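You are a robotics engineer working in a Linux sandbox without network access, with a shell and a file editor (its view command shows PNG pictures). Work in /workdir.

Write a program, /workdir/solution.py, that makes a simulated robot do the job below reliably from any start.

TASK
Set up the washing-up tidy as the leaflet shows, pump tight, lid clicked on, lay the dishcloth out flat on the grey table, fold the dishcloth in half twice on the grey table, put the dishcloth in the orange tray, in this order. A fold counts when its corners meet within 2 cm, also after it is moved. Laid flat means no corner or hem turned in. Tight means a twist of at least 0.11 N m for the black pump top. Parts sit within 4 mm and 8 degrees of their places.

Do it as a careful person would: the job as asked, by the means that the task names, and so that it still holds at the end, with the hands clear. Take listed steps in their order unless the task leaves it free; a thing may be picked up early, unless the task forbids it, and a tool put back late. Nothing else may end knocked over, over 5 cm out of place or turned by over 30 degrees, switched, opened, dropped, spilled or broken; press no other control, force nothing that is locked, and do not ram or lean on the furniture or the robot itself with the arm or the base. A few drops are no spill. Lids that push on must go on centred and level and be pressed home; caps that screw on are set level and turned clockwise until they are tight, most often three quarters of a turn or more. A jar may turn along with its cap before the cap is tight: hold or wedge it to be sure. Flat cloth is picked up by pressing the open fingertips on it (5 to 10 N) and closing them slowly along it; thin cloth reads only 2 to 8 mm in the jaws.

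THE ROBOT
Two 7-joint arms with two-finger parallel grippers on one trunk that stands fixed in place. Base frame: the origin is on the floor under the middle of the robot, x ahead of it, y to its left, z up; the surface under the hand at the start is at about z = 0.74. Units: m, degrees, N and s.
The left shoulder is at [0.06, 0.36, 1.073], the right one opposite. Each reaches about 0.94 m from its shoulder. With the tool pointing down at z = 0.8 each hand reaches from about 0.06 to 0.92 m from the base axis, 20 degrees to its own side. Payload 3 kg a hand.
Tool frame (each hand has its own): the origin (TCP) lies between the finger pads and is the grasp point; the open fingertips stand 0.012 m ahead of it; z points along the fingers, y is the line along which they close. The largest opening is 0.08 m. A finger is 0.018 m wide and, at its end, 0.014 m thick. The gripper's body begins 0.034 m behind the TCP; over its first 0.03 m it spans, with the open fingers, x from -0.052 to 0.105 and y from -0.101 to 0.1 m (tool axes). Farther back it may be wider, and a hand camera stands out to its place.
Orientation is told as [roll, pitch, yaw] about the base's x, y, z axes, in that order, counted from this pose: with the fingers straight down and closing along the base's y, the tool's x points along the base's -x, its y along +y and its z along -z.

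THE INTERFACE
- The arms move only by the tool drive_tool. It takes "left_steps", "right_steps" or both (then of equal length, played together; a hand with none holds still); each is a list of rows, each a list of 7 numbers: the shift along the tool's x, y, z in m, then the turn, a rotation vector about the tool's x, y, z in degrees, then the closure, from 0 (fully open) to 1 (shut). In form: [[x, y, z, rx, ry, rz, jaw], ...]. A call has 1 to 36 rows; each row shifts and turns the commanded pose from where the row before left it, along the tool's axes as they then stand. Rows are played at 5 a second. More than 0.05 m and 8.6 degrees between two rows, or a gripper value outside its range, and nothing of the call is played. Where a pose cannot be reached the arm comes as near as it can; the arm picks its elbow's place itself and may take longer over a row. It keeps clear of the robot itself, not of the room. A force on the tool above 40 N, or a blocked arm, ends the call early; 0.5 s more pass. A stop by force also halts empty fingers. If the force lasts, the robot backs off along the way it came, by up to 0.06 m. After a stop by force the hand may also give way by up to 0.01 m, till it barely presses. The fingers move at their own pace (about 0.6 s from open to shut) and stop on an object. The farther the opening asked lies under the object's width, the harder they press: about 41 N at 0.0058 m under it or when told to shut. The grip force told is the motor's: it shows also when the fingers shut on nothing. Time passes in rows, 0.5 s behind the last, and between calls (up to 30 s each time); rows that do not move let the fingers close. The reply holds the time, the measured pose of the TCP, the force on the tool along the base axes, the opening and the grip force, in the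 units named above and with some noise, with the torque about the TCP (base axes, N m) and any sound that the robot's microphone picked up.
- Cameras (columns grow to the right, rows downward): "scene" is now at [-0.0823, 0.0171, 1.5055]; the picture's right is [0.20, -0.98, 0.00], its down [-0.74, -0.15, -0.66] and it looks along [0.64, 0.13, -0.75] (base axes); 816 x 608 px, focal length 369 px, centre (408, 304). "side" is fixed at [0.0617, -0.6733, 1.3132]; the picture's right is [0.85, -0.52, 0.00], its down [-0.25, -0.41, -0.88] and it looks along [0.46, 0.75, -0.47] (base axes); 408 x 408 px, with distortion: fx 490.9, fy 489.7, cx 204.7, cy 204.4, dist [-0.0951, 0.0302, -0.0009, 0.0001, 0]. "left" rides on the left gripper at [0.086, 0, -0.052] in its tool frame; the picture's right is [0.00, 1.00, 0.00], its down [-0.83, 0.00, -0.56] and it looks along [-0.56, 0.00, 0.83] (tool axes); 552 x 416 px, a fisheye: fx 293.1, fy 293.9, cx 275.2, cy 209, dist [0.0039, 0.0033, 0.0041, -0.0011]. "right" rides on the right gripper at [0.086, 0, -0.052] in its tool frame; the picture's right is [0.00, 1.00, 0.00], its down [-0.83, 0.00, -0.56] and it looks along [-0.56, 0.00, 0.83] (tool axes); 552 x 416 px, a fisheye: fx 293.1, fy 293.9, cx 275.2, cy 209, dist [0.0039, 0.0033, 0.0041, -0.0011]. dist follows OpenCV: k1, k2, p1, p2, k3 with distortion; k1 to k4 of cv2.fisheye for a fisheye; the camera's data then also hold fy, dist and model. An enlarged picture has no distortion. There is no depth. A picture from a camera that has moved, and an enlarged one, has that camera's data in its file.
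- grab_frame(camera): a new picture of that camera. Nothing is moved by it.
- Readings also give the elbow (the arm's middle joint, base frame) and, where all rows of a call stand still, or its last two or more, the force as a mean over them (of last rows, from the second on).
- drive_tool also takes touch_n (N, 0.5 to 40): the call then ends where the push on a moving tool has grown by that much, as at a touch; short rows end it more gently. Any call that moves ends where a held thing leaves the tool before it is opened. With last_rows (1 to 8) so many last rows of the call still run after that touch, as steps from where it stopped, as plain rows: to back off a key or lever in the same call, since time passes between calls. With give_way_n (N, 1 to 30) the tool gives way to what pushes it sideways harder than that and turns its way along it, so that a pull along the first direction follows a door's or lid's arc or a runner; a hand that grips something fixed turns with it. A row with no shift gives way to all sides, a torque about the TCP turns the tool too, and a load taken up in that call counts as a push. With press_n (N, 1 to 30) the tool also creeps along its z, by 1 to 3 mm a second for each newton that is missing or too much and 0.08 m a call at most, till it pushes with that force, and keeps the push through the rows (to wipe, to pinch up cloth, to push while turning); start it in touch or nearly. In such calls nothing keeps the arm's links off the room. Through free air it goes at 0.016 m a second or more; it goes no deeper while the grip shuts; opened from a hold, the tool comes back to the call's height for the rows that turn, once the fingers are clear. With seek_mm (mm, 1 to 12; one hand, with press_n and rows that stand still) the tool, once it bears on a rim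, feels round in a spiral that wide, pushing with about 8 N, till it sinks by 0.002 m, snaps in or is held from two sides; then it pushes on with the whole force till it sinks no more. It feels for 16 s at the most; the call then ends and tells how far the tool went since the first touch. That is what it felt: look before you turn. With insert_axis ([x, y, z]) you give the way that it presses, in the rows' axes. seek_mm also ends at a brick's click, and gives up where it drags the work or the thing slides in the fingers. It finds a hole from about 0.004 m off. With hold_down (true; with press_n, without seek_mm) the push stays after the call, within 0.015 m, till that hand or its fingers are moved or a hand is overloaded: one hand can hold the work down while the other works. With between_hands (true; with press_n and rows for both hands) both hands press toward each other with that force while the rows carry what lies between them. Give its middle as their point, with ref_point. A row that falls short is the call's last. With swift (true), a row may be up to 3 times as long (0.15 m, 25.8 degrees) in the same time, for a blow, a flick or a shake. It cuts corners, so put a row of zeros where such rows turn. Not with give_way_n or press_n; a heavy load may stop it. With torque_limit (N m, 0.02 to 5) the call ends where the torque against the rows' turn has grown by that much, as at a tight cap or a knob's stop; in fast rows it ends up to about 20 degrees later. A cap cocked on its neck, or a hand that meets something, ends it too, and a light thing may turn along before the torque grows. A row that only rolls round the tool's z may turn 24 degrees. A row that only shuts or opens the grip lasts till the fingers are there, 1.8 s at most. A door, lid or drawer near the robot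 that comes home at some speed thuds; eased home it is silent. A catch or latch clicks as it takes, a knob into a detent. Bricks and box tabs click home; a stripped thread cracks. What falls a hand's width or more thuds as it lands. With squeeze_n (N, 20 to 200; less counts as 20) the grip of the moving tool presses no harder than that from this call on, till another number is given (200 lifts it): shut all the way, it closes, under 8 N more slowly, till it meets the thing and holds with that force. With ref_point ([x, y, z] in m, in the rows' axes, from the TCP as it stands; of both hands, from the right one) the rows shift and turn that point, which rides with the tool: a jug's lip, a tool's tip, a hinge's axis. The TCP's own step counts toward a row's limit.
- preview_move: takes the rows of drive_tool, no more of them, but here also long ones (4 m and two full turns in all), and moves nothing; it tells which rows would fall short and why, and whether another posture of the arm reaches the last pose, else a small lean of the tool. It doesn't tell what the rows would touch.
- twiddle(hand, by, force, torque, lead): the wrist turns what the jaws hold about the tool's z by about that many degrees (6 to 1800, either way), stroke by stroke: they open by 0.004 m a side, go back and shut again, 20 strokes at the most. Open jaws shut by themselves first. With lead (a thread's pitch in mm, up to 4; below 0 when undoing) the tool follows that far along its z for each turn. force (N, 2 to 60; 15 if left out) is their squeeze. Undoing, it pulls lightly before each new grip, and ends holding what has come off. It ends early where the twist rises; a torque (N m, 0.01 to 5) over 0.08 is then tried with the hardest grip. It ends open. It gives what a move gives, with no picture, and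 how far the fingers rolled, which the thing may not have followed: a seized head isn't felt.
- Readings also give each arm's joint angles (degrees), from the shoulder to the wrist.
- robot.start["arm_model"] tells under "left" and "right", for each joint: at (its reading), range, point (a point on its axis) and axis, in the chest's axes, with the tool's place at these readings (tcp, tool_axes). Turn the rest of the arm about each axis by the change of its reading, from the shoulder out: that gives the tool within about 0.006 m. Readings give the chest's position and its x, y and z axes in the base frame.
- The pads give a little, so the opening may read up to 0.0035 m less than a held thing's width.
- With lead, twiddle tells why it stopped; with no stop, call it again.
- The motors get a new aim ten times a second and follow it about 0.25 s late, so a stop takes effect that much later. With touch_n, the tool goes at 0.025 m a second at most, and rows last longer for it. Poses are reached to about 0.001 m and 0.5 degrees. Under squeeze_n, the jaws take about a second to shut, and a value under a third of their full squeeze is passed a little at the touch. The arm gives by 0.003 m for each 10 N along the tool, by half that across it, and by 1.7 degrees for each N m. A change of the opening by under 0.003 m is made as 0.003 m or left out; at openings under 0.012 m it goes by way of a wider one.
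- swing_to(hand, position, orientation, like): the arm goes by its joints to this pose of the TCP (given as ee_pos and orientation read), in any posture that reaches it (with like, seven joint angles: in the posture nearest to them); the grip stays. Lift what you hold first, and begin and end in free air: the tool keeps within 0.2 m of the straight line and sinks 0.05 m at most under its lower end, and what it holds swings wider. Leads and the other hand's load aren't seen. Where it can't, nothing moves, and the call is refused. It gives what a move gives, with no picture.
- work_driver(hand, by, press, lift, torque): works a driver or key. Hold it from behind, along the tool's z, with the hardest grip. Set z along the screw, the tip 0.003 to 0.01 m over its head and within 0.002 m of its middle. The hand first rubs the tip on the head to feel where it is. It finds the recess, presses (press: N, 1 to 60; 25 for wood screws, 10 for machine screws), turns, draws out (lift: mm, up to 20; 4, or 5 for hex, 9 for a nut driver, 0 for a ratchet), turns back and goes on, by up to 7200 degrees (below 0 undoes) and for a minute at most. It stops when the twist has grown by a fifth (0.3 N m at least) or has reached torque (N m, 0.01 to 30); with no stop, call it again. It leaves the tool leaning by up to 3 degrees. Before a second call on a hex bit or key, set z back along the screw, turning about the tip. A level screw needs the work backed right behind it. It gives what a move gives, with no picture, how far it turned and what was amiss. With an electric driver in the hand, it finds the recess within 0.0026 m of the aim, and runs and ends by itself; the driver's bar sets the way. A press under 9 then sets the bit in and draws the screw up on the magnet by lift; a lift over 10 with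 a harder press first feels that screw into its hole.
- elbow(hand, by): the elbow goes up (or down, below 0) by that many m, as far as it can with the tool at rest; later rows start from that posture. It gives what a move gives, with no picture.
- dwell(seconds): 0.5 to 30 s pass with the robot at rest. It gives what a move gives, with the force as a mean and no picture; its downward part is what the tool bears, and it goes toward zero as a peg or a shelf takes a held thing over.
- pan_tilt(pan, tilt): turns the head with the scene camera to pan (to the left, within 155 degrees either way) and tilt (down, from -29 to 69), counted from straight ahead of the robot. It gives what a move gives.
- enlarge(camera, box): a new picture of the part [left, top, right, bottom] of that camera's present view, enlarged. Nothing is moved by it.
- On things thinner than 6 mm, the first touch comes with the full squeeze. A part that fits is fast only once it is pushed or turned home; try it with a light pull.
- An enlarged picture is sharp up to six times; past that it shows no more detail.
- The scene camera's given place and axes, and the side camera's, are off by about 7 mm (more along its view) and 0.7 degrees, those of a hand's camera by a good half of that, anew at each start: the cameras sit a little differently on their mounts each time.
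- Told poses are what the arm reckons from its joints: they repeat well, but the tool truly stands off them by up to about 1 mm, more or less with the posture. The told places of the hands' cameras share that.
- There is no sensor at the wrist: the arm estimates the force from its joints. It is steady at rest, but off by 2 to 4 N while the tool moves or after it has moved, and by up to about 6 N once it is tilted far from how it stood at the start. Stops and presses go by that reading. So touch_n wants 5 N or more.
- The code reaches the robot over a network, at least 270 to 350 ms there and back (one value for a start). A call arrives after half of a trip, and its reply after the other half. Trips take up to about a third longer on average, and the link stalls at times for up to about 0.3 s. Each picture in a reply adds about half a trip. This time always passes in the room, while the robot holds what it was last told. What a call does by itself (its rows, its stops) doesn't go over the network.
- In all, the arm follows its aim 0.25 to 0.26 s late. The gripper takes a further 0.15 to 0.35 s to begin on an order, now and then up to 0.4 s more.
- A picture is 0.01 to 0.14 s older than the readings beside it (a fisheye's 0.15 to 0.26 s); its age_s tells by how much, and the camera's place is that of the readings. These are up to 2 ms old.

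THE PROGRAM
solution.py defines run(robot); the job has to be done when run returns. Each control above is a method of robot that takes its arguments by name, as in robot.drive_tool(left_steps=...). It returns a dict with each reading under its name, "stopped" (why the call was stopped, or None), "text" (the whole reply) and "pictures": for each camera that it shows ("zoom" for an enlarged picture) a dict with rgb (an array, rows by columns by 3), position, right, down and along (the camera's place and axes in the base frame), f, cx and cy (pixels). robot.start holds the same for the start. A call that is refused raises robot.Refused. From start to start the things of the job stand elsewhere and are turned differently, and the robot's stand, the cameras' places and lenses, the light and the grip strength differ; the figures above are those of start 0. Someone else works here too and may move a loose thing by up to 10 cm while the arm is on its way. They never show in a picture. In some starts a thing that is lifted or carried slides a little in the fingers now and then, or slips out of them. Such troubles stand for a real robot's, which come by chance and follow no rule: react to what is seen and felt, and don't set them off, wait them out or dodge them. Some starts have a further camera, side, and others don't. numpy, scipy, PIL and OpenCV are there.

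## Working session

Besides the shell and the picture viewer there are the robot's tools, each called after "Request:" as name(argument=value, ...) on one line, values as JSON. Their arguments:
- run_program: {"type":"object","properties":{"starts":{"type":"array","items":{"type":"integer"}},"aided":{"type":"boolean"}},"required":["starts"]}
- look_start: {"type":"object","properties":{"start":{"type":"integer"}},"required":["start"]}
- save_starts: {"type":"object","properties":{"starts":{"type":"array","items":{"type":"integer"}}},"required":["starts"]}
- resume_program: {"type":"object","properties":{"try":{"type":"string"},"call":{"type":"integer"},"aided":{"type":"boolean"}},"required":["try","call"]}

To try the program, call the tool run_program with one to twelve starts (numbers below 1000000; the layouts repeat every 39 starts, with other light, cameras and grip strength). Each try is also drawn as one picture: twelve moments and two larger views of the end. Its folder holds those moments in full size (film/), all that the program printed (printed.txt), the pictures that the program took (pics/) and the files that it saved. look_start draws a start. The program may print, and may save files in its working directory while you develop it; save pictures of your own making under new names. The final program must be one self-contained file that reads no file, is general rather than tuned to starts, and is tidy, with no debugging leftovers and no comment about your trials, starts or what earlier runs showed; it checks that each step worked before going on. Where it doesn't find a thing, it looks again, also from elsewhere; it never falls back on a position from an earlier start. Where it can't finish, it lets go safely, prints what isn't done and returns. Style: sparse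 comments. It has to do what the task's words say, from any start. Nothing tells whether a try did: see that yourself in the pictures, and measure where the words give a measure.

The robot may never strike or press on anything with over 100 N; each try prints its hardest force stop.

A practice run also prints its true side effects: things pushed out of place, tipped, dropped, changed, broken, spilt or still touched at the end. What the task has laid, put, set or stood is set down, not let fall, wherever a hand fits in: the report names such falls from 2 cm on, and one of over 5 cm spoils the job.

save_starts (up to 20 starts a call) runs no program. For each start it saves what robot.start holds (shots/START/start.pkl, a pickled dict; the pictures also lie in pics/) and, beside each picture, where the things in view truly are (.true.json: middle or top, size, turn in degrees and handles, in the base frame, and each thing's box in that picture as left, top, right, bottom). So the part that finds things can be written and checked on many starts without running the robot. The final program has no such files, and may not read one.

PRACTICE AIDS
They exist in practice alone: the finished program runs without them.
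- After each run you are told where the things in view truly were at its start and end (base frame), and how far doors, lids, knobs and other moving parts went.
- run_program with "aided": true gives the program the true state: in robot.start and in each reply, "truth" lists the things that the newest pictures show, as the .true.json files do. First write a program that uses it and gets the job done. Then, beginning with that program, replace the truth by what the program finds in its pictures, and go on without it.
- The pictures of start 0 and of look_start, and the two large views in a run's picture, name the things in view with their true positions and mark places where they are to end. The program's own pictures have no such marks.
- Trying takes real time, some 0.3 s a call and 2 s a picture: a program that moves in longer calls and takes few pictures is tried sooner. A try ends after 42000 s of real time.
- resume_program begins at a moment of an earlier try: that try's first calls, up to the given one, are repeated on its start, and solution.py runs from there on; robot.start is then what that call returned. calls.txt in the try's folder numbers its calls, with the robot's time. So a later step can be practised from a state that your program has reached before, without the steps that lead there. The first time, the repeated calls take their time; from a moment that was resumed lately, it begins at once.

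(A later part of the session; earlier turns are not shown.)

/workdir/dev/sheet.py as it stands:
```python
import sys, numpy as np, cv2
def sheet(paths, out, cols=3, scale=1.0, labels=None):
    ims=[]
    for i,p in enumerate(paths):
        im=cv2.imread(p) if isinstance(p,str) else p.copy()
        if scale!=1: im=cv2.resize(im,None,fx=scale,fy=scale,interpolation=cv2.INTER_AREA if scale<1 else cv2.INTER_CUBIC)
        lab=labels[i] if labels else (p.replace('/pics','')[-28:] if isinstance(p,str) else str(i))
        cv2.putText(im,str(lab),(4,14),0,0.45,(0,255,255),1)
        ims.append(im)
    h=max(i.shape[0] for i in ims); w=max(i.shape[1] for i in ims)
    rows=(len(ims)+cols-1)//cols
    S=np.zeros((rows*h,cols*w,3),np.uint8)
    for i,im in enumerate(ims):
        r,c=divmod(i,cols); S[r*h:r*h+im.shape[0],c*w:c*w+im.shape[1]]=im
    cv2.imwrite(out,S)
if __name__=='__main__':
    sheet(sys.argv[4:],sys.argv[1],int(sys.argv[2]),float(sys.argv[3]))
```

View /workdir/dev/v/a.png

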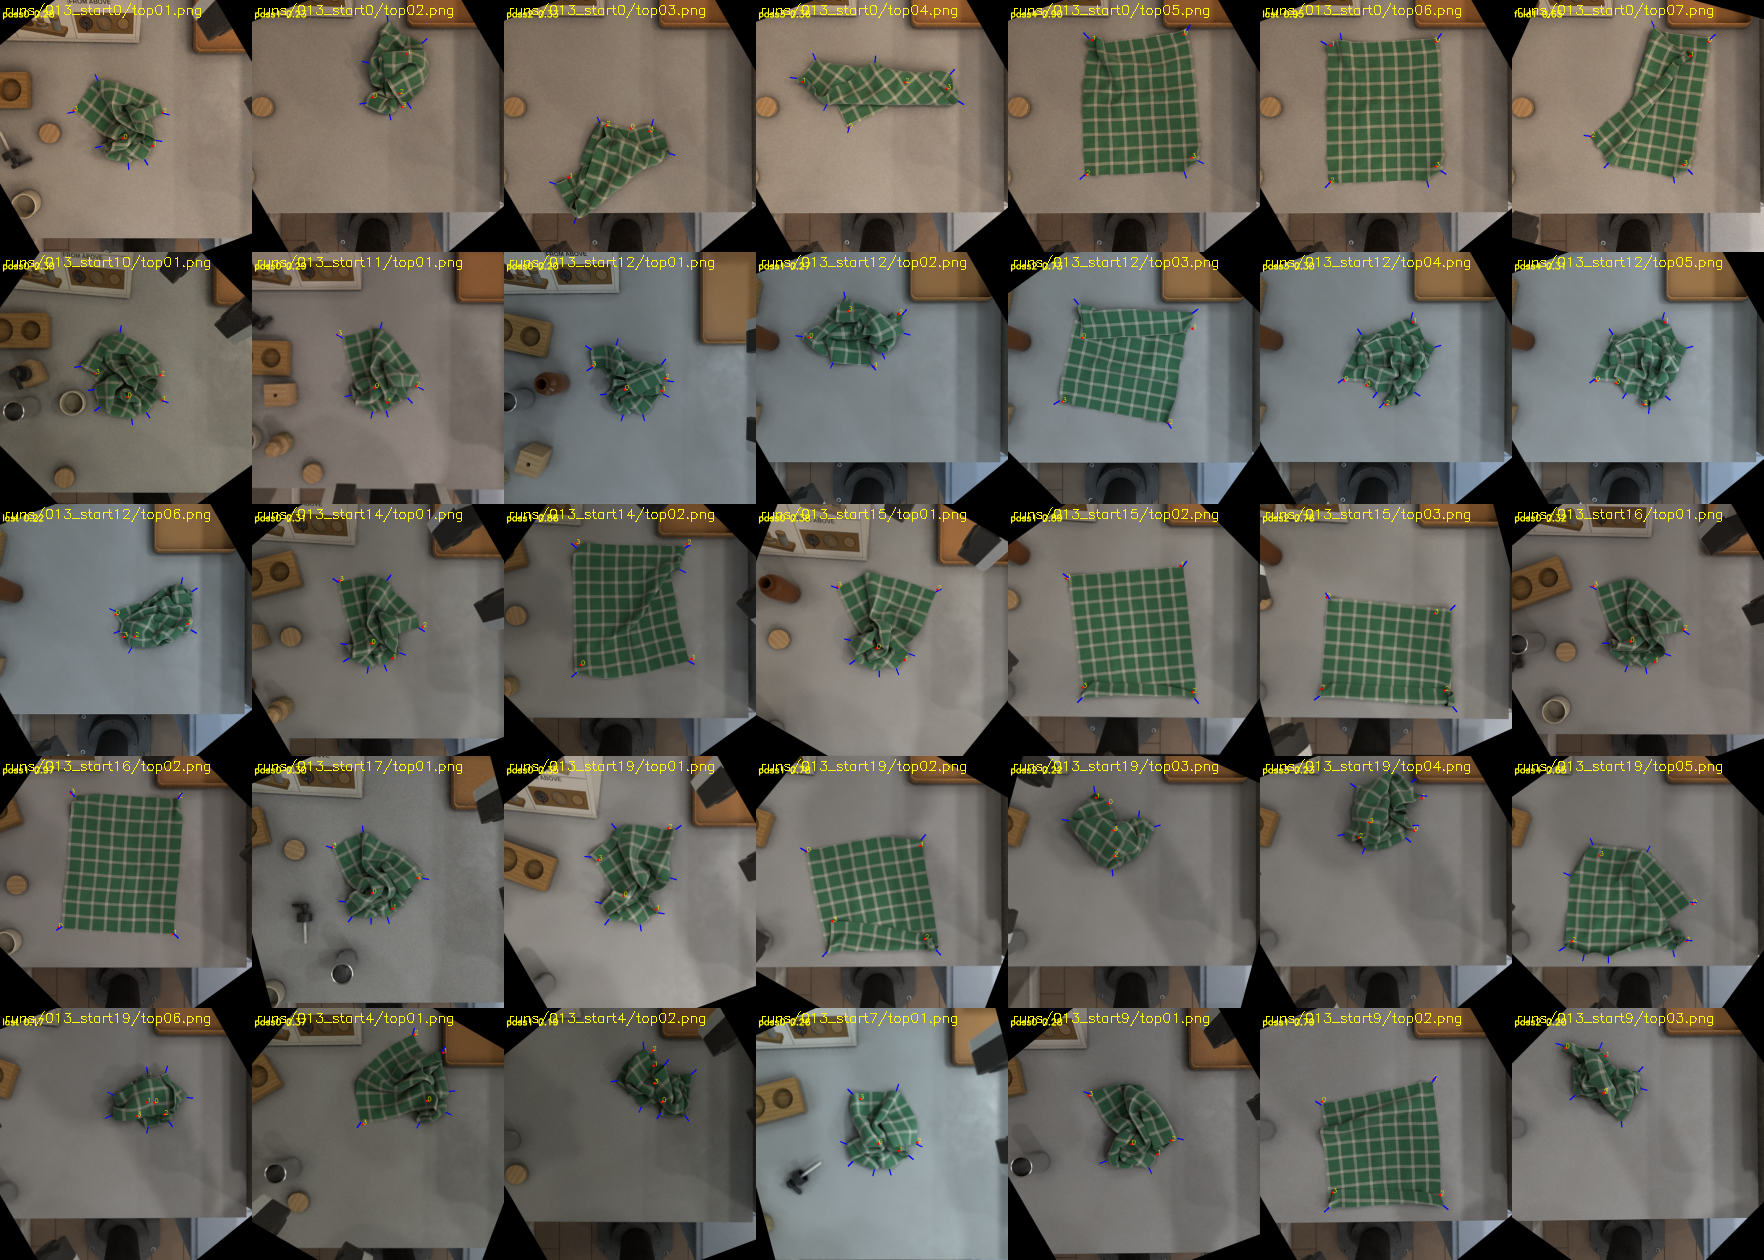

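```bash
cd /workdir; python3 dev/sheet.py dev/v/a.png 3 1.0 runs/013_start0/top05.png runs/013_start0/top06.png runs/013_start0/top07.png runs/013_start16/top02.png runs/013_start15/top02.png runs/013_start14/top02.png; grep -h "CLOTH" runs/013_start0/log.txt runs/013_start16/log.txt | cut -c1-220; tail -40 runs/013_start0/log.txt | cut -c1-260
```

```text
CLOTH pass0 [[0.624, 0.073, 0.741], [0.607, 0.003, 0.748], [0.685, -0.021, 0.741], [0.691, 0.191, 0.741]] 0.28 0.805 
CLOTH pass1 [[0.664, -0.009, 0.741], [0.767, -0.089, 0.741], [0.673, -0.072, 0.741], [0.641, -0.078, 0.754]] 0.23 0.799 
CLOTH pass2 [[0.59, -0.022, 0.743], [0.473, 0.125, 0.749], [0.597, 0.036, 0.764], [0.583, -0.067, 0.741]] 0.33 0.787 
CLOTH hang [[0.435, 0.04, 0.924], [0.427, 0.175, 1.1], [0.465, -0.048, 1.001], [0.408, -0.199, 1.071]] 0.28 1.113 
CLOTH pass3 [[0.591, 0.059, 0.743], [0.7, 0.17, 0.764], [0.699, -0.076, 0.741], [0.684, -0.175, 0.741]] 0.36 0.774 
CLOTH hang [[0.416, -0.124, 1.077], [0.412, 0.098, 1.097], [0.45, 0.113, 0.785], [0.473, -0.128, 0.805]] 0.13 1.097 
CLOTH pass4 [[0.814, -0.139, 0.762], [0.8, 0.08, 0.749], [0.479, 0.094, 0.741], [0.52, -0.158, 0.741]] 0.9 0.767 
CLOTH last [[0.796, -0.139, 0.76], [0.787, 0.111, 0.747], [0.462, 0.112, 0.741], [0.499, -0.139, 0.741]] 0.95 0.76 
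CLOTH mid [[0.796, -0.163, 0.761], [0.768, -0.097, 0.795], [0.55, 0.101, 0.741], [0.501, -0.13, 0.741]] 0.66 0.798 
CLOTH end [[0.796, -0.188, 0.76], [0.766, -0.131, 0.771], [0.57, 0.089, 0.741], [0.503, -0.129, 0.741]] 0.65 0.771 
CLOTH fold1 [[0.796, -0.187, 0.761], [0.762, -0.144, 0.766], [0.57, 0.091, 0.741], [0.503, -0.129, 0.741]] 0.65 0.766 
CLOTH pass0 [[0.612, 0.088, 0.741], [0.564, 0.029, 0.75], [0.641, -0.039, 0.741], [0.744, 0.175, 0.741]] 0.32 0.81 
CLOTH hang [[0.411, 0.127, 0.801], [0.375, -0.133, 0.801], [0.439, -0.119, 1.082], [0.417, 0.119, 1.081]] 0.17 1.101 
CLOTH pass1 [[0.487, 0.14, 0.741], [0.471, -0.133, 0.741], [0.797, -0.146, 0.741], [0.807, 0.111, 0.741]] 0.97 0.753 
   pinch left [0.4936 0.0838 0.743 ] dir -45 (np.int64(0), 0) yaw 45 [ 32.  19.   0. 134.  -1.  26.  78.]
  #88 t203.1 drive[3]  L[0.4935,0.0834,0.78] o[0.0,-0.1,44.9] F[-0.4,1.1,-2.0] T[-0.11,-0.11,-0.06] g0.0363  
  #89 t-1.0 grab_ {'camera': 'left'}   
  #90 t205.3 drive[4]  L[0.4935,0.0841,0.754] o[0.0,-0.1,44.9] F[-0.6,0.4,-1.2] T[-0.14,0.0,0.03] g0.0363  
  #91 t211.8 drive[4] {'press_n': 7} L[0.4947,0.0835,0.7538] o[-0.5,0.0,44.8] F[-0.6,-0.3,7.0] T[-0.12,-0.1,0.03] g0.0000  {'mean force': [-0.8, 0.21, 6.97]}
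  #92 t214.0 drive[1]  L[0.4954,0.0834,0.7543] o[-0.4,-0.1,44.8] F[-0.5,0.7,-0.4] T[-0.02,-0.05,0.1] g0.0603  
  #93 t215.4 drive[3]  L[0.4933,0.0832,0.8359] o[0.0,0.0,44.9] F[-0.4,0.8,-1.9] T[-0.05,-0.15,-0.03] g0.0603  
  #94 t218.3 swing  L[0.3999,0.3398,1.0799] o[-0.2,-0.3,-0.1] F[-1.0,1.0,-2.2] T[-0.05,-0.12,0.05] g0.0603  
  #95 t222.1 swing  R[0.5657,0.0314,1.1102] o[0.1,22.1,119.9] F[0.8,-2.3,0.2] T[0.34,0.12,0.02] g0.0598  
  #96 t-1.0 enlar {'camera': 'right', 'box': [110, 0, 440, 295]}   {'1.20 times; it has an f, cx and cy of its own': ''}
CLOTH last [[0.796, -0.139, 0.76], [0.787, 0.111, 0.747], [0.462, 0.112, 0.741], [0.499, -0.139, 0.741]] 0.95 0.76 
   plan cost 36.8 apart 0.010 33.4 1.9
   plan cost 33.3 apart 0.011 29.0 2.9
   FOLD cost 33.3
   plan cost 3.0
   plan cost 2.7
   FOLD cost 2.7
  #97 t225.8 drive[1]  R[0.5652,0.0323,1.1093] o[0.1,22.1,119.8] F[1.2,-1.9,0.1] T[0.18,0.08,-0.04] g0.0258  
  #98 t228.3 swing  R[0.7374,0.101,0.8312] o[0.1,20.0,-178.2] F[-0.5,-1.2,1.0] T[0.17,0.02,0.47] g0.0258  
   pinch right [0.7374 0.1012 0.747 ] dir -88 (np.int64(0), 20) yaw -178 [  34.   60.    2.   64.  -20.   40. -133.]
  #99 t229.9 drive[3]  R[0.7372,0.1013,0.7802] o[0.1,20.0,-177.7] F[0.7,-0.5,-0.4] T[0.02,-0.04,0.3] g0.0258  
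  #100 t-1.0 grab_ {'camera': 'right'}   
  #101 t232.2 drive[4]  R[0.7376,0.1015,0.7557] o[0.0,20.1,-177.7] F[1.1,-1.4,4.7] T[0.12,-0.01,0.19] g0.0258  
  #102 t234.9 drive[4] {'press_n': 7} R[0.7389,0.1021,0.7559] o[0.0,20.1,-178.0] F[1.7,-2.0,8.4] T[0.18,-0.07,0.19] g0.0023  {'mean force': [1.05, -1.8, 7.25]}
   HELD [0.0023]
  #103 t239.3 drive[17]  R[0.7409,-0.0805,0.7925] o[0.2,19.9,-177.9] F[0.6,-1.1,-0.1] T[0.08,-0.02,0.28] g0.0023  
  #104 t-1.0 grab_ {'camera': 'right'}   
CLOTH mid [[0.796, -0.163, 0.761], [0.768, -0.097, 0.795], [0.55, 0.101, 0.741], [0.501, -0.13, 0.741]] 0.66 0.798 
  #105 t241.5 drive[4]  R[0.7414,-0.116,0.7646] o[0.1,19.9,-178.0] F[0.3,-1.2,1.0] T[0.15,-0.05,0.34] g0.0023  
  #106 t-1.0 enlar {'camera': 'scene', 'box': [340, 230, 580, 410]}   {'3.38 times; it has an f, cx and cy of its own': ''}
CLOTH end [[0.796, -0.188, 0.76], [0.766, -0.131, 0.771], [0.57, 0.089, 0.741], [0.503, -0.129, 0.741]] 0.65 0.771 
  #107 t243.8 drive[1]  R[0.7414,-0.1163,0.7652] o[0.2,19.9,-178.0] F[-0.3,-1.9,1.3] T[0.19,-0.07,0.33] g0.0605  
  #108 t245.3 drive[3]  R[0.7419,-0.1162,0.8399] o[0.2,19.9,-178.0] F[0.6,-1.0,-1.3] T[0.14,-0.07,0.26] g0.0605  
  #109 t247.8 swing  R[0.5373,-0.0042,1.1097] o[-0.1,22.1,165.0] F[2.1,-1.5,-1.2] T[-0.02,0.22,0.19] g0.0605  
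  #110 t-1.0 enlar {'camera': 'right', 'box': [110, 0, 440, 295]}   {'1.20 times; it has an f, cx and cy of its own': ''}
CLOTH fold1 [[0.796, -0.187, 0.761], [0.762, -0.144, 0.766], [0.57, 0.091, 0.741], [0.503, -0.129, 0.741]] 0.65 0.766 
RESULT fold1 1 (0, 0.026, 0.01, 0.018) 0.012 0.6 [0.055 0.23 ]
   FOLD cost 99.0
  #111 t250.0 drive[1]  L[0.4,0.3401,1.0799] o[-0.2,-0.2,-0.1] F[-1.5,1.9,-1.1] T[-0.24,-0.2,-0.06] g0.0301  
  #112 t253.7 swing  R[0.3997,-0.3802,1.0805] o[-0.1,-0.2,-0.2] F[0.4,-0.5,0.0] T[0.14,-0.18,0.02] g0.0605  
```

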